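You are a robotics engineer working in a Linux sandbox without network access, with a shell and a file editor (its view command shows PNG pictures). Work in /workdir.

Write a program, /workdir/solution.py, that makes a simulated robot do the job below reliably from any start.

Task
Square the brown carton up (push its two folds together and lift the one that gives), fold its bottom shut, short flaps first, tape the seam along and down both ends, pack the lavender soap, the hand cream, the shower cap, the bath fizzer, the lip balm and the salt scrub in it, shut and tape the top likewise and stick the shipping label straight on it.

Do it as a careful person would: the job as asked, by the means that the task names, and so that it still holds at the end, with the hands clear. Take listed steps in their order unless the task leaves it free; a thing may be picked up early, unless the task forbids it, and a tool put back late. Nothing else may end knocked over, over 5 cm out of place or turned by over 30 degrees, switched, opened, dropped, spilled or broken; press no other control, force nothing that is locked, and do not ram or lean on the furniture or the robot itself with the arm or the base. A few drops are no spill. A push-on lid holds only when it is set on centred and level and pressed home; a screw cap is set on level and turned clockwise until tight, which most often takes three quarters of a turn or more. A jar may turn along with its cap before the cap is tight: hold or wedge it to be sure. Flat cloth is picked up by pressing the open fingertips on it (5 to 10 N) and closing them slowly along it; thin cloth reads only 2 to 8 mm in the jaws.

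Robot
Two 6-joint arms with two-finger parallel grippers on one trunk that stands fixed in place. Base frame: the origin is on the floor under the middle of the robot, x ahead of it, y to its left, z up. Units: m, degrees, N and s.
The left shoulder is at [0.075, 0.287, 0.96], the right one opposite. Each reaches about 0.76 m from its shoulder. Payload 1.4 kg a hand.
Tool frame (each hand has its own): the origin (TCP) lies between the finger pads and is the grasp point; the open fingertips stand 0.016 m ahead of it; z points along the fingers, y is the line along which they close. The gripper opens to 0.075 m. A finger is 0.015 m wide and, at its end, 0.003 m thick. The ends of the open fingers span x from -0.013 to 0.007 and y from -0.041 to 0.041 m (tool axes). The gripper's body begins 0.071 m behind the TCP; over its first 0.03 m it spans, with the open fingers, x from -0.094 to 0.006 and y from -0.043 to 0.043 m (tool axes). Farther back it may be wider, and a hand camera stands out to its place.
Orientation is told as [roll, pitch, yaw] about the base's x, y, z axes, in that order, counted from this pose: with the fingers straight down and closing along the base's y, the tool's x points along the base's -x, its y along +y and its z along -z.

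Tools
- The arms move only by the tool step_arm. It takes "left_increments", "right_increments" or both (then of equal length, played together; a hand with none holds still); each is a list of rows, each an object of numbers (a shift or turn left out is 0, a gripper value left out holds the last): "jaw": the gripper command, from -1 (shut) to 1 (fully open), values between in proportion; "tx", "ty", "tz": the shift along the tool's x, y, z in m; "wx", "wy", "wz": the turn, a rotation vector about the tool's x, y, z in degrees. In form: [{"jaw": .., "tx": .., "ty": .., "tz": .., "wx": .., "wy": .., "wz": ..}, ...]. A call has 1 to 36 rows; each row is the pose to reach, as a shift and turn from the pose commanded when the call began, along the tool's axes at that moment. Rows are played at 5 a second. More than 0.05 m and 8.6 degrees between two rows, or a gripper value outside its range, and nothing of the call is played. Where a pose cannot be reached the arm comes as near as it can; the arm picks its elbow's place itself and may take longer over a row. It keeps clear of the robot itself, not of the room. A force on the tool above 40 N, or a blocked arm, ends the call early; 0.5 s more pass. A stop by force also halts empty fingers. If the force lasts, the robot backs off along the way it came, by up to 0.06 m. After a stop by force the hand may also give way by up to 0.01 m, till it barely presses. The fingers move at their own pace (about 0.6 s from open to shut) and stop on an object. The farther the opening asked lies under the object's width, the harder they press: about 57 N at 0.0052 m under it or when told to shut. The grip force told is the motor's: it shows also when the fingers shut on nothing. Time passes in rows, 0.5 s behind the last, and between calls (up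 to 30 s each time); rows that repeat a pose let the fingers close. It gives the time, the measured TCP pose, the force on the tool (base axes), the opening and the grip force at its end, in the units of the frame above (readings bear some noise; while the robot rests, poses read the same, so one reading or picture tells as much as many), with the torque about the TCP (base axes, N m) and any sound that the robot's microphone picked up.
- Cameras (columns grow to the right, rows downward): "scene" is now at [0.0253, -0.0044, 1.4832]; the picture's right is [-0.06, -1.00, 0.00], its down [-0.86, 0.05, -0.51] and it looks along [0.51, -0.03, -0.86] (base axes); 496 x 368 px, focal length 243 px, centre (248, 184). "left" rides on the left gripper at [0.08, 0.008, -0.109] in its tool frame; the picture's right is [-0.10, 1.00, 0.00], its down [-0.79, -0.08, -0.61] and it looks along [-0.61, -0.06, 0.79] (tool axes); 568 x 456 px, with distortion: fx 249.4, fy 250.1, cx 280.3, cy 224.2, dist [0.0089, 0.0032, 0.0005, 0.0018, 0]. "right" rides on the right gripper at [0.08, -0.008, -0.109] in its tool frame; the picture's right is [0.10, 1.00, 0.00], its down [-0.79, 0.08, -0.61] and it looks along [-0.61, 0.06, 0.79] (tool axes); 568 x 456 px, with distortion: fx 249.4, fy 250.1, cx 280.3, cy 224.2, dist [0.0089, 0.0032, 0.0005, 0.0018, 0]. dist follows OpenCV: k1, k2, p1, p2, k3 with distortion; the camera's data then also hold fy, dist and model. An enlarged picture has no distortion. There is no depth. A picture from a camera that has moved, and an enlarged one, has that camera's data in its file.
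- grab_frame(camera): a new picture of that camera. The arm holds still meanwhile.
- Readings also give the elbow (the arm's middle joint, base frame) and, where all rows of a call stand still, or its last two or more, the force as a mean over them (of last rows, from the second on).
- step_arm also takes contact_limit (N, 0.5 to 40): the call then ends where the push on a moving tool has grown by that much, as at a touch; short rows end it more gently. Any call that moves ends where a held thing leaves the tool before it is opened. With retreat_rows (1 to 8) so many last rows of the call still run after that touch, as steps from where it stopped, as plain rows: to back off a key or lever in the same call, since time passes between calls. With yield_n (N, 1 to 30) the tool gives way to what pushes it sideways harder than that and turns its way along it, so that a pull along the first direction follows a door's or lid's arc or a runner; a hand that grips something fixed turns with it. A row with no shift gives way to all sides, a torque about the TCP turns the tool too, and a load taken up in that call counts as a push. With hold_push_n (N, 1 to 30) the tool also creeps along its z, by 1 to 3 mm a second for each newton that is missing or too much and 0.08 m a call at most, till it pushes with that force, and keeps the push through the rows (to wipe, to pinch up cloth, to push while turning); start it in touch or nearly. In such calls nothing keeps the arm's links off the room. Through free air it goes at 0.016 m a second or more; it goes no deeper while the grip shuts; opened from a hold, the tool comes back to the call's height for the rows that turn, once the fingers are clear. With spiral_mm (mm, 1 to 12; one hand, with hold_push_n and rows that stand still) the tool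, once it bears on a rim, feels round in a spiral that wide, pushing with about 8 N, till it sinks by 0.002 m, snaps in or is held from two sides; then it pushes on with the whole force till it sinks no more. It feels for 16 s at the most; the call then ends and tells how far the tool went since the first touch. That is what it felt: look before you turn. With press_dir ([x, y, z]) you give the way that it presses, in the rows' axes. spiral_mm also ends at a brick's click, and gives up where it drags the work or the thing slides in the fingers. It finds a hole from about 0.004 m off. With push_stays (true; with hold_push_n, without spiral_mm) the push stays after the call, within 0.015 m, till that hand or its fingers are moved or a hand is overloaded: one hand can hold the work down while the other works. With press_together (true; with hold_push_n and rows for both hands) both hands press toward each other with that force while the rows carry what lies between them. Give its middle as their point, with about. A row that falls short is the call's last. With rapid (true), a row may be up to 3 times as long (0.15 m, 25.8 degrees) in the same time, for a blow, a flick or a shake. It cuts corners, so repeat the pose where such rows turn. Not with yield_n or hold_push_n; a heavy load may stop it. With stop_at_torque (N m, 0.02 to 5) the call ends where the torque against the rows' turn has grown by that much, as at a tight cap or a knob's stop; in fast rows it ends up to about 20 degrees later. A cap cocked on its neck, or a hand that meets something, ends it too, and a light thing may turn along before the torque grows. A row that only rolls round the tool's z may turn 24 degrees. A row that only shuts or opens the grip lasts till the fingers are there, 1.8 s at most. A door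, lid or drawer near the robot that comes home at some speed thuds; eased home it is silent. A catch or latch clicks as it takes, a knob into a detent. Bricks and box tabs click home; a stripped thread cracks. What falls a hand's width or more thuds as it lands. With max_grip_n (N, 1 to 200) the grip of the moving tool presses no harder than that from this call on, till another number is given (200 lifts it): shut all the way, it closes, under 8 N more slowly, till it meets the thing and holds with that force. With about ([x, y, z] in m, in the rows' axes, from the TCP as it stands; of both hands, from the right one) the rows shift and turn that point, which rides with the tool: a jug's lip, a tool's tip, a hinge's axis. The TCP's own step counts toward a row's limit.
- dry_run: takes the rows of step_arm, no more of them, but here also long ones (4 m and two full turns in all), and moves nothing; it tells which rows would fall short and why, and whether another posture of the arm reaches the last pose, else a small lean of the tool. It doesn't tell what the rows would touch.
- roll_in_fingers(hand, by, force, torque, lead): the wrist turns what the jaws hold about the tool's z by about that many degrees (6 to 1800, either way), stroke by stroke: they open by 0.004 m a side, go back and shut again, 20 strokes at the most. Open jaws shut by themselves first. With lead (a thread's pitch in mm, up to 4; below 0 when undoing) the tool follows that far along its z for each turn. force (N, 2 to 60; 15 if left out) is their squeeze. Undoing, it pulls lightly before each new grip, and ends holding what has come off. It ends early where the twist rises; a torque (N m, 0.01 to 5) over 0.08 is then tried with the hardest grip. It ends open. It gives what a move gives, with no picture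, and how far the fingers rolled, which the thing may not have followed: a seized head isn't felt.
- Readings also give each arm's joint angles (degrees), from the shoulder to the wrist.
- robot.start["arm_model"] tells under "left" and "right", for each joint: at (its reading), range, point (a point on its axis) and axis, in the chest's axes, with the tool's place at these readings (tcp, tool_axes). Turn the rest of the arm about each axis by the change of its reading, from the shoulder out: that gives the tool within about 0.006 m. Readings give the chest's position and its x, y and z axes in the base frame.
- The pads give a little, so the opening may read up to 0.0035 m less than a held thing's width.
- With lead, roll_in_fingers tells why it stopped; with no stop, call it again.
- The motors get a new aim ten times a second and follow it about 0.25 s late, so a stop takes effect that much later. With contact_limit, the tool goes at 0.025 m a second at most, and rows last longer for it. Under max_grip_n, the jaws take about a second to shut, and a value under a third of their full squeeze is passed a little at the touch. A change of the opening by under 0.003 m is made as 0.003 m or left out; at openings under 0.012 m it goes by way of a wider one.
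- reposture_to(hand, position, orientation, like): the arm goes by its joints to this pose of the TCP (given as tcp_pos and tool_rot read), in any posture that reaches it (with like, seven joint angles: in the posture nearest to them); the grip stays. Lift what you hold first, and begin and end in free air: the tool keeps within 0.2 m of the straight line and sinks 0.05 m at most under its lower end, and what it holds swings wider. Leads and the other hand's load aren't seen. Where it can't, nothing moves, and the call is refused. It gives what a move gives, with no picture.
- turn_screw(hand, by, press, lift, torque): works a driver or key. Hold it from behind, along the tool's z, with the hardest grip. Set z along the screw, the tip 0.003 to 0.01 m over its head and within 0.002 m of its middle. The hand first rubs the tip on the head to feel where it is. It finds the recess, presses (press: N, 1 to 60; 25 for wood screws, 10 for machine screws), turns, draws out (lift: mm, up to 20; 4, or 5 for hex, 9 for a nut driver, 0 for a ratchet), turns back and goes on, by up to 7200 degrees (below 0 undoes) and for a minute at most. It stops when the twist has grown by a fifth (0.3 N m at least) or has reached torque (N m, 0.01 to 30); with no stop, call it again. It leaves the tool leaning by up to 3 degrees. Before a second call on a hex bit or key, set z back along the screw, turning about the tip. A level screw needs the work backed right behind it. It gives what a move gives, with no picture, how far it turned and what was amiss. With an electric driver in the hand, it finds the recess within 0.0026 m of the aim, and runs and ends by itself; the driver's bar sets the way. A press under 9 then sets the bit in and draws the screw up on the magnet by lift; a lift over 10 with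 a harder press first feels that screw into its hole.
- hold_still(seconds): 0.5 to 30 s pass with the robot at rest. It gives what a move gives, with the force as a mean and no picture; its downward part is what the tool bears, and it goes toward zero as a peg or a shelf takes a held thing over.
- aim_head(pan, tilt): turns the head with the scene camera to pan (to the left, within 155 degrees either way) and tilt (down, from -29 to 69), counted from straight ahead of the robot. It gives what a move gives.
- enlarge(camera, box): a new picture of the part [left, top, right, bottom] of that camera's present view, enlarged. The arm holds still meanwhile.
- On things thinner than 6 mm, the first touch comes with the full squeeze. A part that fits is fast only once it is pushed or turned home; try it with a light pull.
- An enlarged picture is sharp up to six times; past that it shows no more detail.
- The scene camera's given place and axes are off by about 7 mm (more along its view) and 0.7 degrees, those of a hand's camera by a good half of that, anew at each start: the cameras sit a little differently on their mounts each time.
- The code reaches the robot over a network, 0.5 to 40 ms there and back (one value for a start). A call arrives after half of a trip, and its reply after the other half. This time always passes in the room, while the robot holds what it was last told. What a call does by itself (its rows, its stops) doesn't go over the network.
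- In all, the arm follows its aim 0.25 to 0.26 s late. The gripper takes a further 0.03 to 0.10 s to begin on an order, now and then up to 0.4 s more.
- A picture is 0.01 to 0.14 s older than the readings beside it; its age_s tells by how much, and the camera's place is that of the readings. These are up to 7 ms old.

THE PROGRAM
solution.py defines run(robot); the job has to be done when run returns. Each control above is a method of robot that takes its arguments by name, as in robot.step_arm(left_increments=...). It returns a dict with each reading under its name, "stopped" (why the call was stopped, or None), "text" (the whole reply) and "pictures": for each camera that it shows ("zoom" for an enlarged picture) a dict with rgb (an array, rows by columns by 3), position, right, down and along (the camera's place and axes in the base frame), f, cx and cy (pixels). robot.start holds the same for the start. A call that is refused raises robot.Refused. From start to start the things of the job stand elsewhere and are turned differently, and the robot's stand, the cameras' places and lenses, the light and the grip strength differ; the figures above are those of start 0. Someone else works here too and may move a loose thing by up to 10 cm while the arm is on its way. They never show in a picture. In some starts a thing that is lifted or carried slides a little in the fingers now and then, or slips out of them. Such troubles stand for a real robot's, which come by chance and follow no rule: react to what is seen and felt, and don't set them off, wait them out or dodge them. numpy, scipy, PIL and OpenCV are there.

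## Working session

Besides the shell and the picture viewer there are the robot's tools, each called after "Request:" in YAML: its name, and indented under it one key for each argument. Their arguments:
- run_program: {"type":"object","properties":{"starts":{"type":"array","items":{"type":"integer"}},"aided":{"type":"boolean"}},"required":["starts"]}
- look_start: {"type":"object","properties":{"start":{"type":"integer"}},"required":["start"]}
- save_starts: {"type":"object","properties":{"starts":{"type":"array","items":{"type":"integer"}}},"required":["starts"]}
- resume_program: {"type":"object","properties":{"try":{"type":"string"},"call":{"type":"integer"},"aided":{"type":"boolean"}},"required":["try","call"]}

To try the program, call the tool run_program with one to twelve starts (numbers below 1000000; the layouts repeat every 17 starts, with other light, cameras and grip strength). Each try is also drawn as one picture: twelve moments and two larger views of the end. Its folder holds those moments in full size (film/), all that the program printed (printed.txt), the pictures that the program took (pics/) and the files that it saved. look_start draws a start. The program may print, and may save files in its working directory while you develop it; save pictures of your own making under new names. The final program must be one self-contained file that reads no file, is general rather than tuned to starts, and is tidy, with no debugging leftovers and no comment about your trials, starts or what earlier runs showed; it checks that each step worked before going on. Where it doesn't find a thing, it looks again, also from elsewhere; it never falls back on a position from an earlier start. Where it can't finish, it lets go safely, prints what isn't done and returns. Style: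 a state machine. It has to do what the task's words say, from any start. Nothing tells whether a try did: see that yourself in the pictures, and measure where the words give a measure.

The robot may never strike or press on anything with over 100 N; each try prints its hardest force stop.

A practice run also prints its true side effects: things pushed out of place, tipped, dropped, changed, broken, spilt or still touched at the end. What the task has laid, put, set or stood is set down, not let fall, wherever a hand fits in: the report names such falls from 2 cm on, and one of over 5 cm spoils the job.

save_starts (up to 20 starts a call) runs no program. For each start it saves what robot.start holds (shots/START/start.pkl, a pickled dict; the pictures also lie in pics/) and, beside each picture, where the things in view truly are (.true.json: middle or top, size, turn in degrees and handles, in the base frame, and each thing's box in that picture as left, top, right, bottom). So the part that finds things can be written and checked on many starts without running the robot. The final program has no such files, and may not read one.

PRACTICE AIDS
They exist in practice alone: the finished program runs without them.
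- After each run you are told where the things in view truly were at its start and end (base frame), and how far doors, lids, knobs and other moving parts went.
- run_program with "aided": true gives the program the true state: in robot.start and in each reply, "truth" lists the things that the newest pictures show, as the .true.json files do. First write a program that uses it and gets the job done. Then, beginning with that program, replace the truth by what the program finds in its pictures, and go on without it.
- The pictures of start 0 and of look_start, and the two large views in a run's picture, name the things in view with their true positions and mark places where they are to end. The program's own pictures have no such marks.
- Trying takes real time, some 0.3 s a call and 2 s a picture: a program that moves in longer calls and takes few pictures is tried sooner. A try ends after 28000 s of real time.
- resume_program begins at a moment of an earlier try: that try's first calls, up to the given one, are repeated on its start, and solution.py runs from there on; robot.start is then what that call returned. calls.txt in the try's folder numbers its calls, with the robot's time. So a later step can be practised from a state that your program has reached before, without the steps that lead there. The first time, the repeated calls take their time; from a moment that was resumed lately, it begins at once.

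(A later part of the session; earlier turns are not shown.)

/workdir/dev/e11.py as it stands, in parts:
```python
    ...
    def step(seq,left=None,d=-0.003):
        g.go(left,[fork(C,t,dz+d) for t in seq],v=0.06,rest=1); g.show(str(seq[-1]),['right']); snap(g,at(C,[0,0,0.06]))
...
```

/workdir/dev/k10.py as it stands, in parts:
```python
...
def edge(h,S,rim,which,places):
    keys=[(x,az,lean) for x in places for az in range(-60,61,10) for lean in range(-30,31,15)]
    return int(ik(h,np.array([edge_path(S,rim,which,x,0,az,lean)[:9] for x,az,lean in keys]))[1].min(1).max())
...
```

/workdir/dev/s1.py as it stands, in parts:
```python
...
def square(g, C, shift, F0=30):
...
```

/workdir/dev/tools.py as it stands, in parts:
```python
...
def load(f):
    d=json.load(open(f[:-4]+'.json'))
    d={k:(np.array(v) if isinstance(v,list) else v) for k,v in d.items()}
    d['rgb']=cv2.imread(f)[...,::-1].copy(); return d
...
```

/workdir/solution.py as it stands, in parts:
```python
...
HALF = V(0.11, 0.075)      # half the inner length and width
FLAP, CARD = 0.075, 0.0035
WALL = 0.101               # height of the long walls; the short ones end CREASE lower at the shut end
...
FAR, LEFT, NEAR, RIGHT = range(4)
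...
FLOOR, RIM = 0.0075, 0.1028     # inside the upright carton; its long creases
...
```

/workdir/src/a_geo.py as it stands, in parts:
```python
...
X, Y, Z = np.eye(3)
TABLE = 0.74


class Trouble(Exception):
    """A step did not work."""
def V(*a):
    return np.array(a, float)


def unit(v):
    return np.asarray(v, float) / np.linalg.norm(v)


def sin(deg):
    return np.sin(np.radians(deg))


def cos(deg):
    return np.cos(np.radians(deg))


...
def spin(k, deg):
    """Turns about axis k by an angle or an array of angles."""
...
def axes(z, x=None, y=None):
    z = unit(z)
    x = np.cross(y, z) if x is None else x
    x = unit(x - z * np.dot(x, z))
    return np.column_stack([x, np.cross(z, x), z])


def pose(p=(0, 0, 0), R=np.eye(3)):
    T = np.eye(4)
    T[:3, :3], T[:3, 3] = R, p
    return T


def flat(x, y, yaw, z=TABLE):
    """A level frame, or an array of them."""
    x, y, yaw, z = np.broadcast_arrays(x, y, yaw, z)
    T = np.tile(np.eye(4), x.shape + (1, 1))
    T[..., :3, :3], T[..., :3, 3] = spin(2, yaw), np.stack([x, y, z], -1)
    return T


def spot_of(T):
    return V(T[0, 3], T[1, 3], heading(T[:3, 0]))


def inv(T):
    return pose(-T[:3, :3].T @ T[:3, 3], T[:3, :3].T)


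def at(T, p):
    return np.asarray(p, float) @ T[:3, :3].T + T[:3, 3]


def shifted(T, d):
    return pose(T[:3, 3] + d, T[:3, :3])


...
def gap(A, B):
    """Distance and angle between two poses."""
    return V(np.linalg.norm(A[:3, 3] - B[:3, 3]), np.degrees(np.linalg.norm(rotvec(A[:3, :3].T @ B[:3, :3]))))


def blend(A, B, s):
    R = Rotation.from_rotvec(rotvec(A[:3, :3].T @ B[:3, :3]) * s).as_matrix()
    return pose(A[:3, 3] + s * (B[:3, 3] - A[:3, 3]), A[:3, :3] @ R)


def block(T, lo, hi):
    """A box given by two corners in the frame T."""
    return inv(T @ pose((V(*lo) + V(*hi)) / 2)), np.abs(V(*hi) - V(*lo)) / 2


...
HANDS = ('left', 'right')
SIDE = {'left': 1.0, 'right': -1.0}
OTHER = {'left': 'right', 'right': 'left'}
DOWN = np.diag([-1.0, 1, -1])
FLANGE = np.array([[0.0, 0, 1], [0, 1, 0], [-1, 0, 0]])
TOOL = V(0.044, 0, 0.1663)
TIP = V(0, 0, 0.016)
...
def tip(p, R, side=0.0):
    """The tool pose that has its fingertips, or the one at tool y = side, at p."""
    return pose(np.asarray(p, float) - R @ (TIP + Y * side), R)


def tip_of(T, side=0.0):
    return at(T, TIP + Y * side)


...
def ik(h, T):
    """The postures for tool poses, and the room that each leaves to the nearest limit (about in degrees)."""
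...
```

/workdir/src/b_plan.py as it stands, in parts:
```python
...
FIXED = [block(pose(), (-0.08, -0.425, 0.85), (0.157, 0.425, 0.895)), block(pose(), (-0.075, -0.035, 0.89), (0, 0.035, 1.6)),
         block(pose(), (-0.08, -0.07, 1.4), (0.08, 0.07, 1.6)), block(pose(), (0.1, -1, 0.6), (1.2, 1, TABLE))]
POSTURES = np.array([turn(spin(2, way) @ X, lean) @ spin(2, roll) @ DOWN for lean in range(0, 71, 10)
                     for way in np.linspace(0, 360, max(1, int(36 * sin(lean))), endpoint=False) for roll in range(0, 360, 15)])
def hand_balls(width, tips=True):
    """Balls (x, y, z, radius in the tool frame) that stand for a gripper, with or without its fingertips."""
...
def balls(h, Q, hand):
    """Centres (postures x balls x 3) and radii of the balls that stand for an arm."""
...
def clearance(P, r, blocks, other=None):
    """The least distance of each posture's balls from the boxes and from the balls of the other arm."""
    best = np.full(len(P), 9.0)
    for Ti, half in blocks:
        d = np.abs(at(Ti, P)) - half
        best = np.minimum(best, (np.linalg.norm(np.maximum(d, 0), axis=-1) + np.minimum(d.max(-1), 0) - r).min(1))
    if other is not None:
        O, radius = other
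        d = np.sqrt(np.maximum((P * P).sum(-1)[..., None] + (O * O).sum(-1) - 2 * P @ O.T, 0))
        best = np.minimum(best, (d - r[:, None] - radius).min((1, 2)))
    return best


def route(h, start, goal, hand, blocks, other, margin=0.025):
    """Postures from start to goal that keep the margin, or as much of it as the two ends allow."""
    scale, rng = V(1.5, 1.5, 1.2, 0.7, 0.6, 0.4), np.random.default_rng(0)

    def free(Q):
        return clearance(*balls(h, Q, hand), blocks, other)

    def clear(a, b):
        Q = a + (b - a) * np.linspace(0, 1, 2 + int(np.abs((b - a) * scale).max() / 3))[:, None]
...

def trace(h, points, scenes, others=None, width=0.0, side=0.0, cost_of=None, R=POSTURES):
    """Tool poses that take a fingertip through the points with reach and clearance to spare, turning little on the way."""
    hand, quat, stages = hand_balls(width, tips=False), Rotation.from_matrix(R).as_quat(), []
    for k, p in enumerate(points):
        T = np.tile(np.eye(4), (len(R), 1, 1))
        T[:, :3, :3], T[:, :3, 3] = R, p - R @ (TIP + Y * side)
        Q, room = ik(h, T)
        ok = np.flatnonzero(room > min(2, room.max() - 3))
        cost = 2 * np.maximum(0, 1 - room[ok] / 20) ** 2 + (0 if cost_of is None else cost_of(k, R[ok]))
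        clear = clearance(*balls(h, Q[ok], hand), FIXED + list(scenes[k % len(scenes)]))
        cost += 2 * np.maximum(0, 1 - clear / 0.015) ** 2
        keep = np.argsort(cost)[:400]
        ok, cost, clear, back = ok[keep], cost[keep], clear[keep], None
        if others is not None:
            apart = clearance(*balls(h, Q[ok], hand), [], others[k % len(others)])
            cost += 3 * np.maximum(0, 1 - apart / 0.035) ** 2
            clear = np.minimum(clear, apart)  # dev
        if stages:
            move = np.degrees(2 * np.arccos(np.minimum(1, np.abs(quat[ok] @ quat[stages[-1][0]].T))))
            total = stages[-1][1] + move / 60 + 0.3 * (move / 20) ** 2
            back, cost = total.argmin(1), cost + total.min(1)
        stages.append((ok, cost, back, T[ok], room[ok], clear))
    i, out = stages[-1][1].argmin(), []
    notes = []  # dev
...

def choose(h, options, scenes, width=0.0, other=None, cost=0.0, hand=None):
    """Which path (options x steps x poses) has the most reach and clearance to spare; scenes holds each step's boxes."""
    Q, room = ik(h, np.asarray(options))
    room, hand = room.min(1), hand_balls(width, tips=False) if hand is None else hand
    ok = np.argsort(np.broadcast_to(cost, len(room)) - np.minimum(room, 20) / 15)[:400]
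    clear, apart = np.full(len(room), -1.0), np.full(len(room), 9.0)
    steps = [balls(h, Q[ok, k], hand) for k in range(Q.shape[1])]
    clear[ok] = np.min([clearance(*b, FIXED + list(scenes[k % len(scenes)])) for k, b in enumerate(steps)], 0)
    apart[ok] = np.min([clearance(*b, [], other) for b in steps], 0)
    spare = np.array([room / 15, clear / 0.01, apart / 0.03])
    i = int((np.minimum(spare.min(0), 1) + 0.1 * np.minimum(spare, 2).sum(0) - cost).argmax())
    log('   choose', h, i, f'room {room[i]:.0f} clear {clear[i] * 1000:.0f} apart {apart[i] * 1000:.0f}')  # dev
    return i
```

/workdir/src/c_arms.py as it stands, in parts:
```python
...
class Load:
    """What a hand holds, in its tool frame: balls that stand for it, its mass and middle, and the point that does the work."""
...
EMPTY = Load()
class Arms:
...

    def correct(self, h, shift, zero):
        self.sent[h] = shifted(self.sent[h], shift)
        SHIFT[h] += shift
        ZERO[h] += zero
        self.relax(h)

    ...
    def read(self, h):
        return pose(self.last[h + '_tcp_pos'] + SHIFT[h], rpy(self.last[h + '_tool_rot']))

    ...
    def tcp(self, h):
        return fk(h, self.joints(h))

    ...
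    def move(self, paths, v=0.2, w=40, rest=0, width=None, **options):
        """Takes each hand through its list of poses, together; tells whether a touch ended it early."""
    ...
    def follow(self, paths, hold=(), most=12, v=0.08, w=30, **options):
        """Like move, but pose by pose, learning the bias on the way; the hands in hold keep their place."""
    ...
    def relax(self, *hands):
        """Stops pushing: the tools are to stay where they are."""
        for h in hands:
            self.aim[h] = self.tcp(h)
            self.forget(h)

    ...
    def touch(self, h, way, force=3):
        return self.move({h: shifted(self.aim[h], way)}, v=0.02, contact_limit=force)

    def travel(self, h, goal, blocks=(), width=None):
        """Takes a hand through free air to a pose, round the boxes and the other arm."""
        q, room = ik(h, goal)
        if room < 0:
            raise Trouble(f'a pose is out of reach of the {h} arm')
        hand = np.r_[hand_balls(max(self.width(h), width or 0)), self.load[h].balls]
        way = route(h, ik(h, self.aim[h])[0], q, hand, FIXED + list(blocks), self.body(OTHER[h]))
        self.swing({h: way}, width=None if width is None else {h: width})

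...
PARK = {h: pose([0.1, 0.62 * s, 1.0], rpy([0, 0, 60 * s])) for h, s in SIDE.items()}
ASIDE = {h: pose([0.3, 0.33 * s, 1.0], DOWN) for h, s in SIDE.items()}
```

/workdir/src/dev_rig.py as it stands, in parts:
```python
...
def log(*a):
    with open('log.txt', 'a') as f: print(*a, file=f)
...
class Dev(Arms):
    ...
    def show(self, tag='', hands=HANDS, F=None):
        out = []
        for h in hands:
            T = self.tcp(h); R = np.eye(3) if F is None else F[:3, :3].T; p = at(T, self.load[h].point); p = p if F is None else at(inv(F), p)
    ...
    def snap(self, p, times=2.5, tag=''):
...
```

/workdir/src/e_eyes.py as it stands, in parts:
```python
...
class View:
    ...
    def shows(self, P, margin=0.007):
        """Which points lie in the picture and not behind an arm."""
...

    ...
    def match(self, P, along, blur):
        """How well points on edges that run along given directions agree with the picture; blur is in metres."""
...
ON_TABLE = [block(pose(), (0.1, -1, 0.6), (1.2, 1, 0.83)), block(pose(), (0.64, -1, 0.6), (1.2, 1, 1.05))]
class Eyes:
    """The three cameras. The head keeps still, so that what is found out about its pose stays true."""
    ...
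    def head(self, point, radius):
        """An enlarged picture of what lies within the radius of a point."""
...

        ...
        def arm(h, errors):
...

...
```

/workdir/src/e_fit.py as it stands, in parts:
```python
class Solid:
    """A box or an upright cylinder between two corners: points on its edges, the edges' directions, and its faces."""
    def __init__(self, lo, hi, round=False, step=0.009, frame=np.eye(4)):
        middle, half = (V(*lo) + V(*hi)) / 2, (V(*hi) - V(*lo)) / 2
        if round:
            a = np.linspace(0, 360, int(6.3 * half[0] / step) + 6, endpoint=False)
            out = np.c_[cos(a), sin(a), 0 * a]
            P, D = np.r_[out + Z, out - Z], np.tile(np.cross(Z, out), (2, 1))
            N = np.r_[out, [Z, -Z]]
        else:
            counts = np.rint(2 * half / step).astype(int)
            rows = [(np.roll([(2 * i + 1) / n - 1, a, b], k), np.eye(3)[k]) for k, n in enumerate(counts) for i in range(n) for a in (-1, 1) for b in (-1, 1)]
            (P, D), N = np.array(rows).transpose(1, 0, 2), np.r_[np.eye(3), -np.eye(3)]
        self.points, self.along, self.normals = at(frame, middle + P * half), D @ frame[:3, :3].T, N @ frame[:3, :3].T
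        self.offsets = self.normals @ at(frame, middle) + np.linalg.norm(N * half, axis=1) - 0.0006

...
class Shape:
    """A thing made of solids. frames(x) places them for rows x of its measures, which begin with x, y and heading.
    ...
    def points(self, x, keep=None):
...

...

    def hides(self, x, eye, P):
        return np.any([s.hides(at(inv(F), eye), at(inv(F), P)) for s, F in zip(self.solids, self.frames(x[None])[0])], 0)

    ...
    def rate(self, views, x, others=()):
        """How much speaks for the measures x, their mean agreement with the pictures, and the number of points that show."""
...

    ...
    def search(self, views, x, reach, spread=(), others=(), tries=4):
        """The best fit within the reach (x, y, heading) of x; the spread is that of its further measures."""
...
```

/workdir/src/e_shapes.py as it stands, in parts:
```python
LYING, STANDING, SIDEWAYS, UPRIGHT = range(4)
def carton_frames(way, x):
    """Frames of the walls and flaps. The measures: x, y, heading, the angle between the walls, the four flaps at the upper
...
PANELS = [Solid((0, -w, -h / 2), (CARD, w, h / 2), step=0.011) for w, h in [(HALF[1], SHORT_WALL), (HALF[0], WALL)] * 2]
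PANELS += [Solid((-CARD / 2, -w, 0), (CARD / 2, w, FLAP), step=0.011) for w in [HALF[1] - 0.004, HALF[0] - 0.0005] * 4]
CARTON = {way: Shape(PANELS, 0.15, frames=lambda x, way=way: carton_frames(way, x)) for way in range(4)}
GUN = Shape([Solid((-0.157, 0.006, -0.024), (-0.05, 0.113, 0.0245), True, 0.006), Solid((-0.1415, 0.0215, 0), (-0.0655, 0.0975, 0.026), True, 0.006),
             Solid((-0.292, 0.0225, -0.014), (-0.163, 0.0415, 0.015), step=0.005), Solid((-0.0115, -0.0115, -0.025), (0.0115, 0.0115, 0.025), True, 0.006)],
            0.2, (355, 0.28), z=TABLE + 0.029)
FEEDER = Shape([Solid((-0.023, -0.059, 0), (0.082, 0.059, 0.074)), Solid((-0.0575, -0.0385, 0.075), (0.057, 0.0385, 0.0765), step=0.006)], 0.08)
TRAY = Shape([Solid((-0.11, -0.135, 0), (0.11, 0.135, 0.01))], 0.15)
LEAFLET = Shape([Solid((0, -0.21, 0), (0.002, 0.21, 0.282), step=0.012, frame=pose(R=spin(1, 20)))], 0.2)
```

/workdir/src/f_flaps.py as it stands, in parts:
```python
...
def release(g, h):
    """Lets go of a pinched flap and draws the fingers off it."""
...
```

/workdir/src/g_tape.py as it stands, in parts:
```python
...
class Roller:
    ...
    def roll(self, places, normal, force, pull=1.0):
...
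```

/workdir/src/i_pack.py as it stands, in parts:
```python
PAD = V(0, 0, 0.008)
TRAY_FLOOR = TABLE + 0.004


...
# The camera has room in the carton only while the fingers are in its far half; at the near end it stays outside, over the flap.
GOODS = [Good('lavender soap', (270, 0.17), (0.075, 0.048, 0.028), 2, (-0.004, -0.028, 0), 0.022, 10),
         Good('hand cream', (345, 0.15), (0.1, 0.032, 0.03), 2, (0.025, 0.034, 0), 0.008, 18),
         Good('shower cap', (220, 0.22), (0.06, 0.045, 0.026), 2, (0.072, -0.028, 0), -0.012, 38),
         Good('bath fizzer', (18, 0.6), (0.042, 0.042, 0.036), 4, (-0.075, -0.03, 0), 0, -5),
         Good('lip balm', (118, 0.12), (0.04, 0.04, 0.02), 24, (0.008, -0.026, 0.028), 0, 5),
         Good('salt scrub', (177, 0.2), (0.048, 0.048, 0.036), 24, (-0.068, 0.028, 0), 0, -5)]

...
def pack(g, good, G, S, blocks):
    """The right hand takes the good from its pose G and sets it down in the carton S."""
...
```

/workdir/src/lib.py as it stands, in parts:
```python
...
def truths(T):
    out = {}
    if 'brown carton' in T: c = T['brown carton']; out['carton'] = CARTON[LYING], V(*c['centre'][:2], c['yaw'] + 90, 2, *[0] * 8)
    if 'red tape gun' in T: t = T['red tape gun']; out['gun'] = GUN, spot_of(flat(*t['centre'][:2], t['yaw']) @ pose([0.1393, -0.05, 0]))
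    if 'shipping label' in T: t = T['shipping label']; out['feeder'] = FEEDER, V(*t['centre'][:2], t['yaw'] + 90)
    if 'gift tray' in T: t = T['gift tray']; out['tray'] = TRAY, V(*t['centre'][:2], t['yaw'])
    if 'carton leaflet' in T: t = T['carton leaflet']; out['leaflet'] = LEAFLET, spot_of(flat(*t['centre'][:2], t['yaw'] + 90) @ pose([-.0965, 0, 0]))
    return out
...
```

View /workdir/pics/m.png

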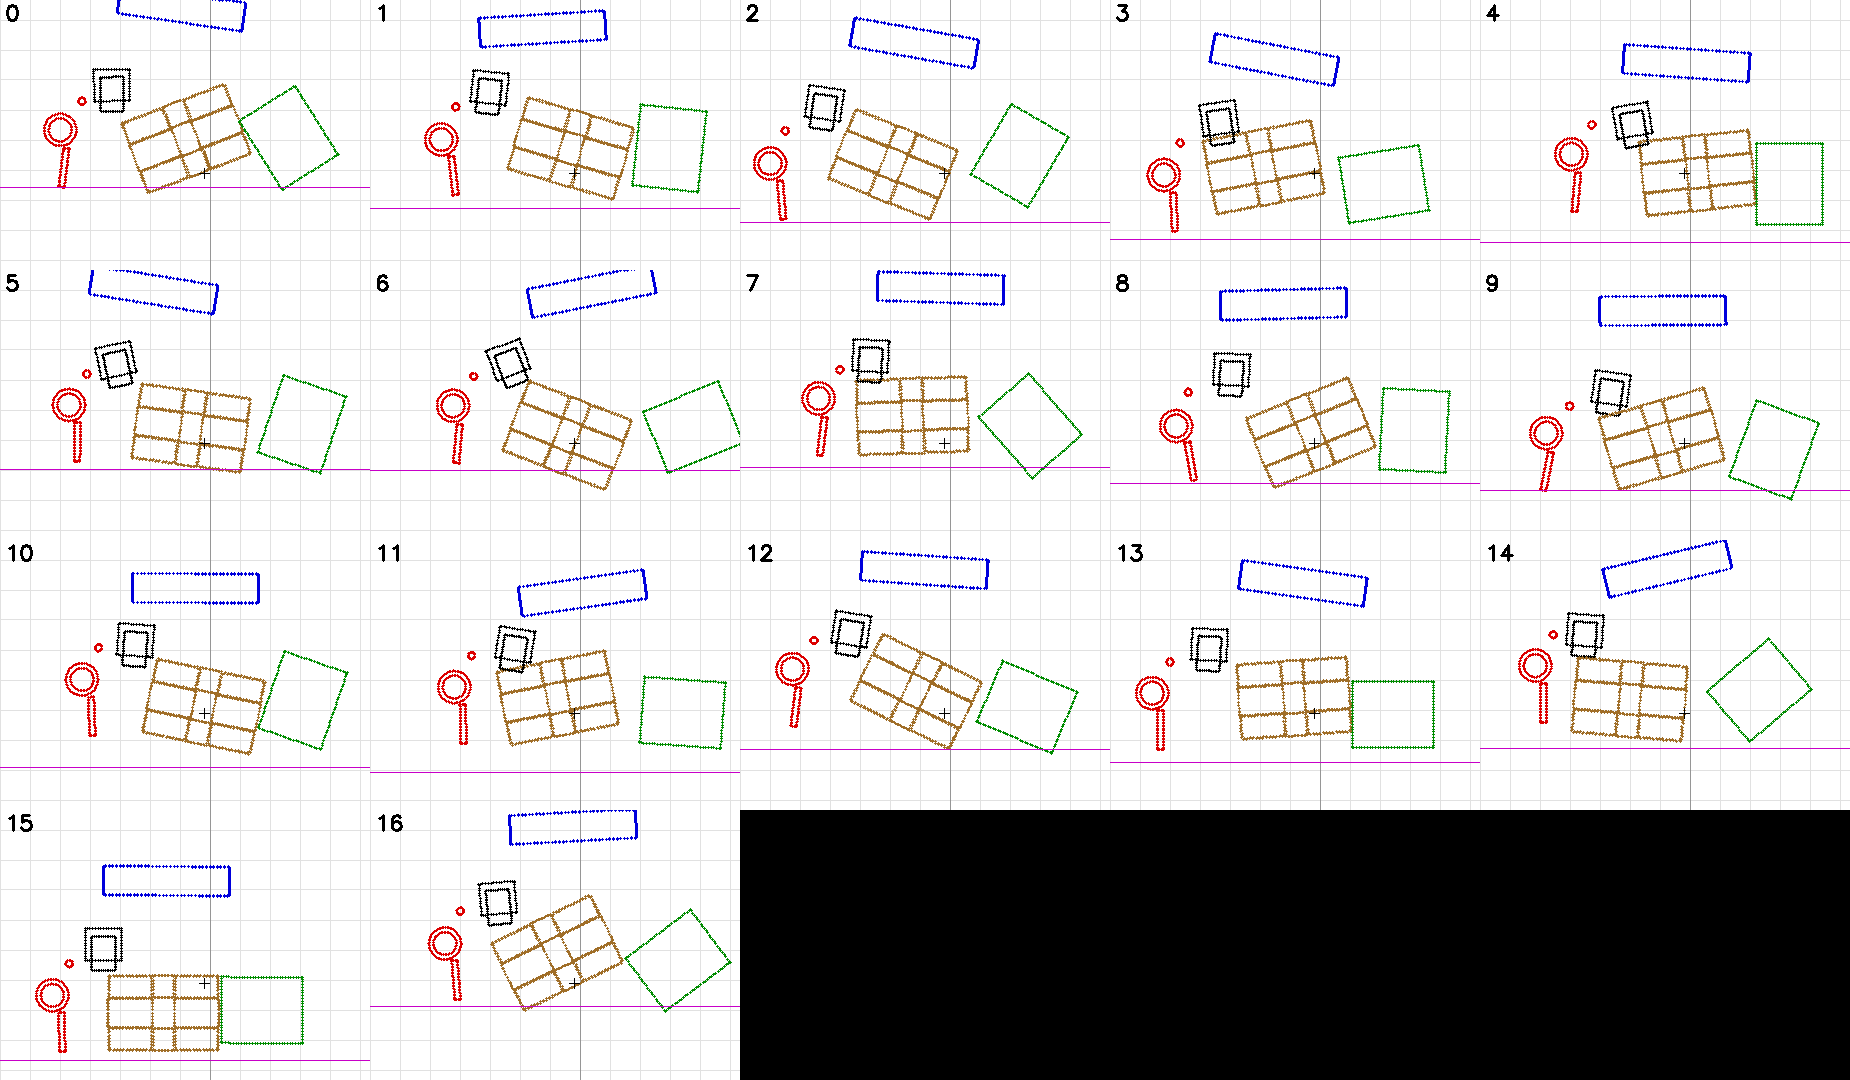

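```bash
cd /workdir; cp -r src src_ctx10; cd src
git init -q 2>/dev/null
mv e_fit.py f_fit.py; mv e_shapes.py g_shapes.py; mv f_flaps.py j_flaps.py; mv g_tape.py k_tape.py; mv h_flip.py l_flip.py; mv i_pack.py m_pack.py; mv j_label.py n_label.py
python3 - <<'E'
import re
def sub(f,a,b,n=1):
    s=open(f).read(); assert a in s,(f,a); open(f,'w').write(s.replace(a,b) if n==0 else s.replace(a,b,n))
sub('a_geo.py','''def block(T, lo, hi):''','''def leaning(lean, pitch=0):
    """The axes of a tool that points down, to the left by lean and ahead by pitch."""
    return spin(0, lean) @ spin(1, -pitch) @ DOWN


def block(T, lo, hi):''')
sub('a_geo.py',"DOWN = np.diag([-1.0, 1, -1])\n","")
sub('a_geo.py',"TABLE = 0.74\n","DOWN = np.diag([-1.0, 1, -1])\nTABLE = 0.74\n")
sub('b_plan.py','''    """The least distance of each posture's balls from the boxes and from the balls of the other arm."""
    best = np.full(len(P), 9.0)
    for Ti, half in blocks:
        d = np.abs(at(Ti, P)) - half
        best = np.minimum(best, (np.linalg.norm(np.maximum(d, 0), axis=-1) + np.minimum(d.max(-1), 0) - r).min(1))
''','''    """The least distance, up to 6 cm, of each posture's balls from the boxes and from the balls of the other arm."""
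    best, lo, hi = np.full(len(P), 0.06), P.min(0), P.max(0)
    for Ti, half in blocks:
        near = np.all(np.abs(at(Ti, (lo + hi) / 2)) - (hi - lo) / 2 @ np.abs(Ti[:3, :3]).T - half < r[:, None] + 0.06, 1)
        if near.any():
            x, y, z = np.moveaxis(np.abs(at(Ti, P[:, near])) - half, -1, 0)
            outside = np.sqrt(np.maximum(x, 0) ** 2 + np.maximum(y, 0) ** 2 + np.maximum(z, 0) ** 2)
            best = np.minimum(best, (outside + np.minimum(np.maximum(x, np.maximum(y, z)), 0) - r[near]).min(1))
''')
sub('b_plan.py','def trace(h, points','def trace(g, h, points')
sub('b_plan.py',"hand, quat, stages = hand_balls(width, tips=False), Rotation.from_matrix(R).as_quat(), []","hand, quat, blocks, stages = hand_balls(width, tips=False), Rotation.from_matrix(R).as_quat(), FIXED + g.boxes(g.carton), []")
sub('b_plan.py',"FIXED + list(scenes[k % len(scenes)]))\n        cost += 2 * np.maximum(0, 1 - clear / 0.015) ** 2","blocks + scenes[k % len(scenes)])\n        cost += 2 * lack(clear, 0.015)")
sub('b_plan.py',"2 * np.maximum(0, 1 - room[ok] / 20) ** 2","2 * lack(room[ok], 20)")
sub('b_plan.py',"3 * np.maximum(0, 1 - apart / 0.035) ** 2","3 * lack(apart, 0.035)")
sub('b_plan.py','def route(','''def lack(value, wanted):
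    return np.maximum(0, 1 - value / wanted) ** 2


def route(''')
s=open('b_plan.py').read(); s=s[:s.index('def choose(')]+'''def choose(g, h, options, scenes=((),), width=0.0, other=None, cost=0.0, hand=None, but=None):
    """Which path (options x steps x poses) has the most reach and clearance to spare.

    The thing that is worked on, the carton unless it is given as but, counts only by the boxes in scenes, for each step."""
    Q, room = ik(h, np.asarray(options))
    room, hand = room.min(1), hand_balls(width, tips=False) if hand is None else hand
    ok = np.argsort(np.broadcast_to(cost, len(room)) - np.minimum(room, 20) / 15)[:400]
    clear, apart, blocks = np.full(len(room), -1.0), np.full(len(room), 0.06), FIXED + g.boxes(but or g.carton)
    steps = [balls(h, Q[ok, k], hand) for k in range(Q.shape[1])]
    clear[ok] = np.min([clearance(*b, blocks + list(scenes[k % len(scenes)])) for k, b in enumerate(steps)], 0)
    apart[ok] = np.min([clearance(*b, [], other) for b in steps], 0)
    spare = np.array([room / 15, clear / 0.01, apart / 0.03])
    i = int((np.minimum(spare.min(0), 1) + 0.1 * np.minimum(spare, 2).sum(0) - cost).argmax())
    log('   choose', sys._getframe(1).f_code.co_name, h, i, f'room {room[i]:.0f} clear {clear[i] * 1000:.0f} apart {apart[i] * 1000:.0f}')  # dev
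    return i


def crowding(g, thing, F, body, tools, margin=0.03):
    """For level frames F of a thing: how much its body's points lack clearance and table, and its tool poses reach and clearance.

    Each of the tools is a hand, the poses of which it needs any one, and the hand's balls."""
    blocks, P = g.boxes(thing), body @ F[:, :3, :3].transpose(0, 2, 1) + F[:, None, :3, 3]
    cost = 3 * lack(clearance(P, np.zeros(len(body)), blocks), margin) + 3 * lack(g.inside_table(P).min(1), 0.02)
    for h, options, hand in tools:
        Q, room = ik(h, (F[:, None] @ np.array(options)).reshape(-1, 4, 4))
        cost += (lack(room, 20) + lack(clearance(*balls(h, Q, hand), FIXED[:3] + blocks), 0.02)).reshape(len(F), -1).min(1)
    return cost


def cheapest(cost, near, spread):
    """The row of numbers with the least cost, and that cost; rows are drawn ever closer round the best so far."""
    rng, best = np.random.default_rng(0), V(*near)
    for share in (1, 0.6, 0.35, 0.2, 0.1):
        rows = np.r_[[best], best + share * V(*spread) * rng.normal(size=(100, len(best)))]
        costs = cost(rows)
        best = rows[costs.argmin()]
    return best, costs.min()


'''
open('b_plan.py','w').write(s)
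sub('c_arms.py',"hand, FIXED + list(blocks), self.body","hand, FIXED + self.boxes() + list(blocks), self.body")
sub('c_arms.py','''    def correct(self''','''    def boxes(self, *but):
        """What there is to keep clear of."""
        return []

    def correct(self''')
sub('f_fit.py','''        middle, half = (V(*lo) + V(*hi)) / 2, (V(*hi) - V(*lo)) / 2
''','''        middle, half, self.box = (V(*lo) + V(*hi)) / 2, (V(*hi) - V(*lo)) / 2, (frame, lo, hi)
''')
sub('f_fit.py','''    def hides(self, x, eye, P):''','''    def blocks(self, x):
        return [block(F @ s.box[0], *s.box[1:]) for s, F in zip(self.solids, self.frames(x[None])[0])]

    def hides(self, x, eye, P):''')
E
cat > h_bench.py <<'E'
# --------------------------------------------------- the things on the table

class Thing:
    """Something on the table: its shape, and its measures x as last seen or as expected.

    Until it has been found, x is the middle of the range (x, y, heading) in which it is sought."""
    spread, sure = (), 0.7

    def __init__(self, name, shape, x, reach):
        self.name, self.shape, self.x, self.range = name, shape, V(*x), (V(*x), reach)

    @property
    def frame(self):
        return self.shape.frames(self.x[None])[0, 0]

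    def blocks(self):
        return self.shape.blocks(self.x)

    def guesses(self):
        return [(self.shape, self.x)]


class Gun(Thing):
    def blocks(self):
        return super().blocks() + [block(self.frame, (-0.165, -0.012, -GUN_HALF), (0.012, 0.045, GUN_HALF))]


class Carton(Thing):
    sure = 0.6

    def __init__(self):
        super().__init__('carton', CARTON[LYING], (0.4, 0.15, 0, 2, *[0] * 8), (0.18, 0.22, 38))
        self.before = []

    way = property(lambda self: CARTON.index(self.shape))
    frame = property(lambda self: flat(*self.x[:3]))
    angle = property(lambda self: self.x[3])
    flaps = property(lambda self: self.x[4:8])
    rim = property(lambda self: RIM if self.way == UPRIGHT else WALL + FLAP)

    @property
    def spread(self):
        if self.way == LYING:
            return (1, *[1] * 8) if self.angle < 8 else (6, *[3] * 8)
        return {STANDING: (4, *[7] * 4, *[2] * 4), SIDEWAYS: (0, *[0] * 4, *[3] * 4), UPRIGHT: (0, *[7] * 4, *[0] * 4)}[self.way]

    def expect(self, way=None, frame=None, angle=None, flaps=None):
        """Notes what a step should have made of the carton; what it was till then stays a guess."""
        self.before, self.x = self.guesses(), self.x.copy()
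        if way is not None:
            if way == UPRIGHT and self.way != UPRIGHT:
                self.x[3:] = 90, *[0] * 4, *[90] * 4
            self.shape = CARTON[way]
        if frame is not None:
            self.x[:3] = spot_of(frame)
        if angle is not None:
            self.x[3] = angle
        for which, deg in (flaps or {}).items():
            self.x[4 + which] = deg

    def guesses(self):
        return [(self.shape, self.x)] + self.before

    def squared(self, wall):
        """Its frame once it has been pushed square while one long wall is held."""
        return self.frame @ pose(HALF[1] * (1 if wall == LEFT else -1) * V(cos(self.angle), sin(self.angle) - 1, 0))


class Good(Thing):
    """One of the things to pack. It fits a grip in so many ways. Its slot is x, y, z in the carton, where it is
    held ahead of its middle by a tool with a pitch."""

    def __init__(self, name, paint, size, ways, slot, ahead, pitch):
        self.size, self.ways, self.slot, self.ahead, self.pitch = V(*size), ways, V(*slot), ahead, pitch
        self.corners = np.array([[x, y, z] for x in (-1, 1) for y in (-1, 1) for z in (-1, 1)]) * self.size / 2
        shape = Shape([Solid(-self.size / 2, self.size / 2, ways > 4, 0.004)], size[0] / 2 + 0.005, paint, z=TRAY_FLOOR + size[2] / 2)
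        super().__init__(name, shape, (0.4, -0.3, 0), (0.22, 0.22, 180 / ways * (ways <= 4)))


# The camera has room in the carton only while the fingers are in its far half; at the near end it stays outside, over the flap.
GOODS = [('lavender soap', (270, 0.17), (0.075, 0.048, 0.028), 2, (-0.004, -0.028, 0), 0.022, 10),
         ('hand cream', (345, 0.15), (0.1, 0.032, 0.03), 2, (0.025, 0.034, 0), 0.008, 18),
         ('shower cap', (220, 0.22), (0.06, 0.045, 0.026), 2, (0.072, -0.028, 0), -0.012, 38),
         ('bath fizzer', (18, 0.6), (0.042, 0.042, 0.036), 4, (-0.075, -0.03, 0), 0, -5),
         ('lip balm', (118, 0.12), (0.04, 0.04, 0.02), 24, (0.008, -0.026, 0.028), 0, 5),
         ('salt scrub', (177, 0.2), (0.048, 0.048, 0.036), 24, (-0.068, 0.028, 0), 0, -5)]


class Bench(Arms):
    """The arms and eyes with what these have found. The list of things leaves out what is held or packed."""

    def __init__(self, robot):
        super().__init__(robot)
        self.eyes, self.things, self.edge = Eyes(self), [], None
        self.carton, self.goods = Carton(), [Good(*good) for good in GOODS]
        self.gun = Gun('tape gun', GUN, (0.55, 0.45, 0), (0.2, 0.25, 35))
        self.feeder = Thing('label feeder', FEEDER, (0.57, 0.3, 0), (0.2, 0.25, 35))
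        self.tray = Thing('tray', TRAY, (0.43, -0.3, 0), (0.18, 0.18, 90))
        self.leaflet = Thing('leaflet', LEAFLET, (0.76, 0.05, 0), (0.18, 0.2, 20))

    def boxes(self, *but):
        return [b for thing in self.things if thing not in but for b in thing.blocks()]

    def inside_table(self, P):
        """How far points lie within the part of the table that is known to be there."""
        return np.minimum(P[..., 0] - self.edge[0], self.edge[1] - P[..., 1])

    def survey(self):
        """Finds all that has not been found yet."""
        for thing in (self.gun, self.feeder, self.carton, self.tray, self.leaflet, *sorted(self.goods, key=lambda good: -good.size.prod())):
            if thing not in self.things:
                if thing in self.goods:
                    thing.range[0][:2] = self.tray.x[:2]
                self.find(thing)
        view, across = self.eyes.head(V(0.3, 0, TABLE), 1), np.linspace(-0.3, 0.4, 60)
        nearest = min(thing.shape.points(thing.x[None])[0][0, :, 0].min() for thing in self.things)
        xs = np.arange(0.15, nearest + 0.01, 0.002)
        lines = np.stack(np.broadcast_arrays(xs[:, None], across, TABLE), -1)
        seen = view.match(lines, Y, 0.005).mean(1) > 0.5
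        self.edge = V(xs[seen].max() if seen.any() else nearest, at(self.gun.frame, ROLL)[1] + 0.075)
        log('   edge', self.edge, nearest)  # dev

    def close_up(self, thing, margin=0.02):
        return self.eyes.head(thing.shape.middle(thing.x), thing.shape.size + margin)

    def fit(self, thing, views, reach, tries=1):
        """Sets a thing's measures by the best of its guesses; gives their agreement with the views, or None if too little shows."""
        others = [(t.shape, t.x) for t in self.things if t not in (thing, self.tray, self.leaflet)]
        kept, fits = thing.guesses()[0], []
        for thing.shape, thing.x in thing.guesses():
            x = thing.shape.search(views, thing.x, V(*reach) * (1, 1, thing.range[1][2] > 0), thing.spread, others, tries)
            fits.append((*thing.shape.rate(views, x, others), thing.shape, x))
        _, mean, count, *best = max(fits, key=lambda fit: fit[0])
        self.report(thing, fits, views)  # dev
        if count < 0.06 * thing.shape.count + 12:
            thing.shape, thing.x = kept
            return None
        thing.shape, thing.x = best if mean > 0.6 * thing.sure else kept
        return mean

    def look(self, thing, hand=None):
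        """Measures a thing anew, with the head or a hand's camera: near where it should be, and if need be farther off."""
        views = [self.eyes.hand(hand) if hand else self.close_up(thing)]
        guess, mean = (thing.shape, thing.x), self.fit(thing, views, (0.013, 0.013, 6))
        if mean is None or mean < thing.sure:
            near, (thing.shape, thing.x) = (thing.shape, thing.x), guess
            views.append(self.close_up(thing, 0.12))
            far = self.fit(thing, views, (0.11, 0.11, max(25, thing.range[1][2] * (thing in self.goods))), 4)
            if far is None or far < 0.6 * thing.sure:
                raise Trouble(f'the {thing.name} is not seen where it should be')
            if mean and near[0].rate(views, near[1])[0] > thing.shape.rate(views, thing.x)[0]:
                thing.shape, thing.x = near
        thing.before = []

    def confirm(self, thing, hand=None, slack=0.008):
        """Looks whether a thing is still where the arm has gone for it; gives the little that it is off."""
        before = thing.frame
        self.look(thing, hand)
        if np.any(gap(before, thing.frame) > (slack, 700 * slack)):
            raise Trouble(f'the {thing.name} has moved')
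        return thing.frame @ inv(before)

    def find(self, thing):
        """Seeks a thing all over its range, first with the head, then with a hand's camera from elsewhere."""
        (x, reach), views = thing.range, []
        middle, h = V(*x[:2], TABLE), 'left' if x[1] > 0 else 'right'
        for k in range(3):
            views.append(self.eyes.head(middle, reach[0] + thing.shape.size) if k == 0 else self.look_from(h, middle, 60 * k - 90))
            thing.x = np.r_[x[:3], thing.x[3:]]
            self.fit(thing, views[::-1], reach, 8)
            if (self.fit(thing, views[1:] + [self.close_up(thing, 0.04)], (0.025, 0.025, 8), 3) or 0) > thing.sure - 0.1 - 0.05 * k:
                self.things += [thing] * (thing not in self.things)
                return
        raise Trouble(f'the {thing.name} is not to be found')

    def look_from(self, h, point, bearing):
        """A picture of a point from a hand's camera that looks along a bearing."""
        mount = self.eyes.mount[h]
        sight = POSTURES @ mount[:3, 2]
        options = [[pose(point - R @ at(mount, 0.35 * Z), R)] for R in POSTURES]
        best = choose(self, h, options, [ON_TABLE + self.carton.blocks()], 0.075, cost=3 - 3 * sight @ unit([cos(bearing), sin(bearing), -1.5]))
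        self.travel(h, options[best][0], ON_TABLE)
        view = self.eyes.hand(h)
        self.travel(h, PARK[h], ON_TABLE)
        return view

    def stand_back(self, *hands):
        for h in hands:
            self.travel(h, ASIDE[h])


E
python3 - <<'E'
def sub(f,a,b,n=1):
    s=open(f).read(); assert a in s,(f,a); open(f,'w').write(s.replace(a,b) if n==0 else s.replace(a,b,n))
sub('g_shapes.py',"CARTON = {way: Shape(PANELS, 0.15, frames=lambda x, way=way: carton_frames(way, x)) for way in range(4)}\n","""CARTON = [Shape(PANELS, 0.22 if way == LYING else 0.15, frames=lambda x, way=way: carton_frames(way, x)) for way in range(4)]

# The gun's frame lies in the middle of its roller, with x from the handle to the nose and y toward the roll.
ROLLER, ROLL, GUN_HALF = 0.012, V(-0.1035, 0.0595, 0), 0.029
""")
sub('g_shapes.py',"z=TABLE + 0.029)","z=TABLE + GUN_HALF)")
sub('g_shapes.py',"LEAFLET = ","TRAY_FLOOR = TABLE + 0.004\nLEAFLET = ")
open('g_shapes.py','a').write('\n\n')
E
cat > i_square.py <<'E'
# ---------------------------------------------------- squaring the carton up

# The angle between the walls, the push on the folds, and how much of the sideways shift has been made.
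SQUARING = ((2, 26, 0), (5, 26, 0), (9, 23, 0), (15, 17, 0), (25, 12, 0), (40, 8.5, 0), (55, 6, 0), (70, 5, 0), (85, 4.5, 0),
            (88, 4.5, 0.33), (92, 4.5, 0.67), (100, 3.5, 1))
FORK = 0.045


def corner(angle):
    """The fold that gives, in the frame of the lying carton."""
    return V(0, -HALF[0] - 2 * HALF[1] * cos(angle), CARD + 2 * HALF[1] * sin(angle))


def outline(angle):
    """Points round the ends and the middle of the lying carton."""
    ring = np.array([HALF[0] * Y, -HALF[0] * Y, corner(angle), corner(angle) + 2 * HALF[0] * Y])
    ring = np.concatenate([np.linspace(a, b, 7, endpoint=False) for a, b in zip(ring, np.roll(ring, 1, 0))])
    return np.concatenate([ring + X * x for x in (-WALL / 2 - FLAP, 0, WALL / 2 + FLAP)])


def on_fold(h, angle, lean=0, pitch=0):
    """A shut tool on its fold: the left one low at the fold that stays, the right one just under the one that rises."""
    if h == 'left':
        up = np.interp(angle, (55, 70, 85, 92), (0, 0.002, 0.012, 0.015))
        return tip([0, HALF[0] + 0.4 * up, 0.0015 + up], leaning(np.interp(angle, (70, 100), (-35, -44)), pitch))
    under = spin(0, -12) @ V(0, np.interp(angle, (0, 60), (0.002, 0.006)), np.interp(angle, (10, 50), (0.005, 0.012)))
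    return tip(corner(angle) - under, leaning(5 + lean * np.interp(angle, (40, 90), (0, 1)), pitch))


def fork(angle, pitch=0):
    """The right tool astride the raised fold, with a finger on the top wall and one on the side wall."""
    steep = max(angle, 68)
    along = FORK * cos(22) - CARD / sin(steep) + (FORK * sin(22) - CARD) * cos(steep) / sin(steep)
    return tip(corner(angle) + V(0, along, CARD), leaning(22, pitch), FORK / 2)


def top_wall(angle):
    return pose(corner(angle) + V(0, HALF[0], CARD / 2))


def on_flap(spot, side, depth=0.022, slope=0, up=0):
    """The right tool round the edge of the top wall's near flap, in that wall's frame."""
    return pose([-WALL / 2 - FLAP, spot, up], spin(1, slope)) @ tip(depth * X, spin(2, side) @ axes(X, x=-Y))


def squaring_cost(g, rows):
    """For rows of x, y, heading of the flat carton and of its later shift to the right: how much room the squaring lacks."""
    F, shut = flat(*rows.T[:3]), hand_balls(0)
    later = F @ flat(0, -np.maximum(rows[:, 3], 0), 0, 0)
    pushes = [('left', [shifted(on_fold('left', 2, 0, pitch), 0.018 * Y) for pitch in (0, 10)], shut),
              ('right', [shifted(on_fold('right', 2), -0.018 * Y)], shut), ('right', [on_fold('right', 70, 25, 10)], shut)]
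    grips = [('right', [fork(135, 10)], hand_balls(FORK)),
             ('right', [top_wall(78) @ on_flap(-0.02, side, -0.03, 42) for side in (10, 30)], hand_balls(0.056))]
    rising = np.concatenate([outline(angle) for angle in (2, 45, 90)])
    return (crowding(g, g.carton, F, rising, pushes, 0.025) + crowding(g, g.carton, later, np.r_[outline(110), outline(135)], grips, 0.025)
            + (rows[:, 3] / 0.25) ** 2)


def best_shift(g):
    """The shift that suits the flat carton where it lies, and the cost."""
    rows = np.array([[*g.carton.x[:3], shift] for shift in np.linspace(0, 0.15, 11)])
    costs = squaring_cost(g, rows)
    return rows[costs.argmin(), 3], costs.min()


def squaring_place(g):
    here = np.r_[g.carton.x[:3], 0.05]
    return cheapest(lambda rows: squaring_cost(g, rows) + (((rows - here) / (0.25, 0.25, 70, 9)) ** 2).sum(1), here, (0.04, 0.04, 12, 0.04))


def slide_flat(g, goal):
    """Both hands press on the flat carton and slide it."""
    way, paths = [blend(g.carton.frame, goal, s) for s in np.linspace(0, 1, 5)], {}
    keys = [(y, lean, pitch) for y in (0, 0.04) for lean in (10, 20, 30) for pitch in (0, 10)]
    for h, spot in zip(HANDS, (V(0, 0.08, 0.008), V(0, -0.13, 0.012))):
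        options = [[F @ tip(spot - y * Y, leaning(-SIDE[h] * lean, pitch)) for F in way] for y, lean, pitch in keys]
        paths[h] = options[choose(g, h, options, cost=V(*[y + (30 - lean) / 200 for y, lean, _ in keys]))]
        g.travel(h, shifted(paths[h][0], 0.035 * Z), width=0)
    g.confirm(g.carton, slack=0.015)
    g.follow({h: [shifted(P[0], up * Z) for up in (0.015, 0.005)] for h, P in paths.items()}, v=0.05)
    g.push = dict.fromkeys(HANDS, -9 * Z)
    g.follow({h: [P[0]] * 2 for h, P in paths.items()}, v=0.03)
    g.show('pressed', F=way[0])  # dev
    g.drag = {h: 3 * unit(P[-1][:3, 3] - P[0][:3, 3] + 1e-6) for h, P in paths.items()}
    g.carton.expect(frame=goal)
    g.follow({h: P[1:] for h, P in paths.items()}, v=0.06, w=15, most=4)
    g.show('slid', F=goal)  # dev
    g.relax(*HANDS)
    g.move({h: shifted(g.aim[h], 0.04 * Z) for h in HANDS}, v=0.06)


def push_folds(g, shift):
    """The hands push the two folds together while the right one lifts its fold, till the walls are past square."""
    C, paths, out = g.carton.frame, {}, {}
    keys = [(lean, pitch) for lean in (0, 12, 25, 35) for pitch in (0, 5, 10)]
    for h in HANDS:
        options = [[C @ shifted(on_fold(h, angle, *key), -share * shift * Y) for angle, _, share in SQUARING] for key in keys]
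        paths[h], out[h] = options[choose(g, h, options, cost=V(*[lean / 150 + pitch / 80 for lean, pitch in keys]))], SIDE[h] * C[:3, 1]
        g.travel(h, shifted(paths[h][0], 0.018 * out[h] + 0.04 * Z), width=0)
    moved = g.confirm(g.carton)
    paths = {h: [moved @ T for T in P] for h, P in paths.items()}
    g.follow({h: [shifted(P[0], 0.018 * out[h] + up * Z) for up in (0.02, 0.008)] for h, P in paths.items()}, v=0.06)
    for h in HANDS:
        g.touch(h, -0.025 * Z, 4)
        table = tip_of(g.tcp(h))[2] - TABLE
        g.show('table', [h], F=C)  # dev
        if abs(table) > 0.009:
            raise Trouble('the table is not felt beside the fold')
        paths[h] = [shifted(T, table * Z) for T in paths[h]]
    g.move({h: shifted(P[0], 0.016 * out[h] + 0.006 * Z) for h, P in paths.items()}, v=0.05)
    g.follow({h: [shifted(P[0], off * out[h]) for off in (0.015, 0.011, 0.007)] for h, P in paths.items()}, v=0.05, most=4)
    g.move({h: shifted(P[0], -0.002 * out[h]) for h, P in paths.items()}, v=0.03, rest=1)
    g.show('in', F=C)  # dev
    for k, (angle, force, _) in enumerate(SQUARING):
        g.push = {'left': -force * (out['left'] + 0.25 * Z), 'right': -force * out['right'] - angle / 30 * Z}
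        g.move({h: P[k] for h, P in paths.items()}, v=0.06, rest=int(angle < 20))
        g.show(angle, F=C)  # dev
        if angle in (2, 15, 55, 100): g.snap(at(C, [0, -0.03, 0.06]), 2)  # dev
        stuck = angle == 25 and np.linalg.norm(tip_of(g.tcp('left')) - tip_of(g.tcp('right'))) > 0.373
        if stuck:
            g.move({'right': paths['right'][0]}, v=0.06)
            break
    else:
        g.carton.expect(frame=C @ pose(-shift * Y), angle=43)
    g.push = {h: np.zeros(3) for h in HANDS}
    if not stuck:
        g.move({'right': [shifted(T, shift * out['right']) for T in paths['right'][8:4:-1]]}, v=0.08)
    g.move({h: shifted(g.aim[h], 0.02 * out[h] + 0.01 * Z) for h in HANDS}, v=0.06)
    g.move({h: shifted(g.aim[h], 0.02 * out[h] + 0.04 * Z) for h in HANDS}, v=0.1)


def overbend(g):
    """The right hand bends the half open carton as far as it goes, so that it springs back to nearly square."""
    C, start = g.carton.frame, g.carton.angle
    left, angles = C[:3, 1], (start, *np.linspace(start + 8, 104, 5), 112, 120, 128, 135)
    options = [[C @ fork(angle, pitch) for angle in angles] for pitch in (0, 6, 12, 20)]
    path = options[choose(g, 'right', options, width=FORK, cost=V(0, 0.05, 0.1, 0.4))]
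    options = [[C @ tip([0, HALF[0] + y, z], leaning(-42, pitch)) for y, z in ((0.025, 0.03), (0.015, 0.008), (0.005, 0.008), (0.03, 0.03), (0.06, 0.09), (0.12, 0.14))]
               for pitch in (-10, 0, 10)]
    stop = options[choose(g, 'left', options, cost=V(0.1, 0, 0.1))]
    g.travel('left', stop[0], width=0)
    g.travel('right', shifted(path[0], 0.03 * Z - 0.015 * left), width=FORK)
    g.follow({'left': stop[1], 'right': shifted(path[0], 0.004 * Z - 0.012 * left)}, v=0.06)
    g.move({'left': stop[2], 'right': path[0]}, v=0.05)
    for angle, T in zip(angles[1:], path[1:]):
        g.push['right'] = 3.5 * (angle < 105) * left - np.interp(angle, (70, 100), (1, 7)) * Z
        g.move({'right': T}, v=0.07, rest=int(angle in (104, 135)))
        if angle in (104, 135): g.show(angle, F=C); g.snap(at(C, [0, -0.03, 0.06]), 2)  # dev
        if angle == 104:
            g.move({'left': stop[3:]}, v=0.12)
    g.carton.expect(angle=77)
    g.push['right'] = -2 * Z
    g.move({'right': path[-2:4:-1]}, v=0.06)
    g.push['right'] = np.zeros(3)
    turn_to = path[0] @ inv(fork(start))
    back = [shifted(pose((C @ fork(angle))[:3, 3] + (turn_to @ fork(start))[:3, 3] - (C @ fork(start))[:3, 3], path[0][:3, :3]), up * Z)
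            for angle, up in ((90, 0), (80, 0.004), (72, 0.008))]
    g.move({'right': back + [shifted(back[-1], 0.04 * Z - 0.06 * left)]}, v=0.07)


def stand_up(g, S):
    """The right hand pinches the top wall's near flap and stands the carton on its far end, at S."""
    angle = g.carton.angle
    start = g.carton.frame @ top_wall(angle)
    end = S @ pose([-HALF[1] * cos(angle), -HALF[1] * sin(angle) - CARD / 2, WALL / 2 + FLAP], np.column_stack([-Z, X, -Y]))
    body, blocks = at(inv(top_wall(angle)), outline(angle)), g.boxes(g.carton)

    def lifted(W):
        P = at(W, body)
        ups = TABLE + np.arange(0.025, 0.11, 0.01) - P[:, 2].min()
        return shifted(W, Z * ups[np.argmax(np.minimum(clearance(P + ups[:, None, None] * Z, np.zeros(len(P)), blocks), 0.015))])

    ways = {slope: [lifted(blend(start @ on_flap(0, 0, 0, slope) @ inv(on_flap(0, 0, 0)), end, s)) for s in np.linspace(0, 1, 7)] for slope in (34, 42, 50)}
    keys = [(spot, side, slope) for spot in (-0.05, -0.02, 0.01) for side in range(0, 41, 10) for slope in ways]
    options = [[start @ on_flap(spot, side, depth, slope, 0.008) for depth in (-0.03, 0.022)] + [W @ on_flap(spot, side) for W in ways[slope] + [end]]
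               for spot, side, slope in keys]
    best = choose(g, 'right', options, width=0.056, other=g.body('left'), cost=V(*[3 * abs(a + 0.02) + abs(b - 10) / 150 + abs(c - 42) / 60 for a, b, c in keys]))
    path = options[best]
    log('   stand', keys[best])  # dev
    g.travel('right', path[0], width=0.056)
    g.confirm(g.carton)
    g.follow({'right': [path[0], path[1]]})
    for width, up in ((0.04, 0.006), (0.025, 0.017), (0, 0.037)):
        g.move({'right': shifted(path[1], up * Z)}, v=0.03, rest=2, width={'right': width})
    g.show('pinched', ['right']); g.snap(start[:3, 3], 2)  # dev
    if not 0.0015 < g.width('right') < 0.007:
        raise Trouble('the flap is not between the fingers')
    g.load['right'] = Load(mass=0.09)
    g.carton.expect(STANDING, S)
    g.move({'right': path[2:-1]}, v=0.11, w=35)
    g.follow({'right': shifted(path[-1], 0.012 * Z)}, v=0.05)
    g.move({'right': path[-1]}, v=0.04, rest=1)
    g.show('stood', ['right']); g.snap(end[:3, 3], 2)  # dev
    g.load['right'] = EMPTY
    release(g, 'right')


E
```

```text
(no output)
```

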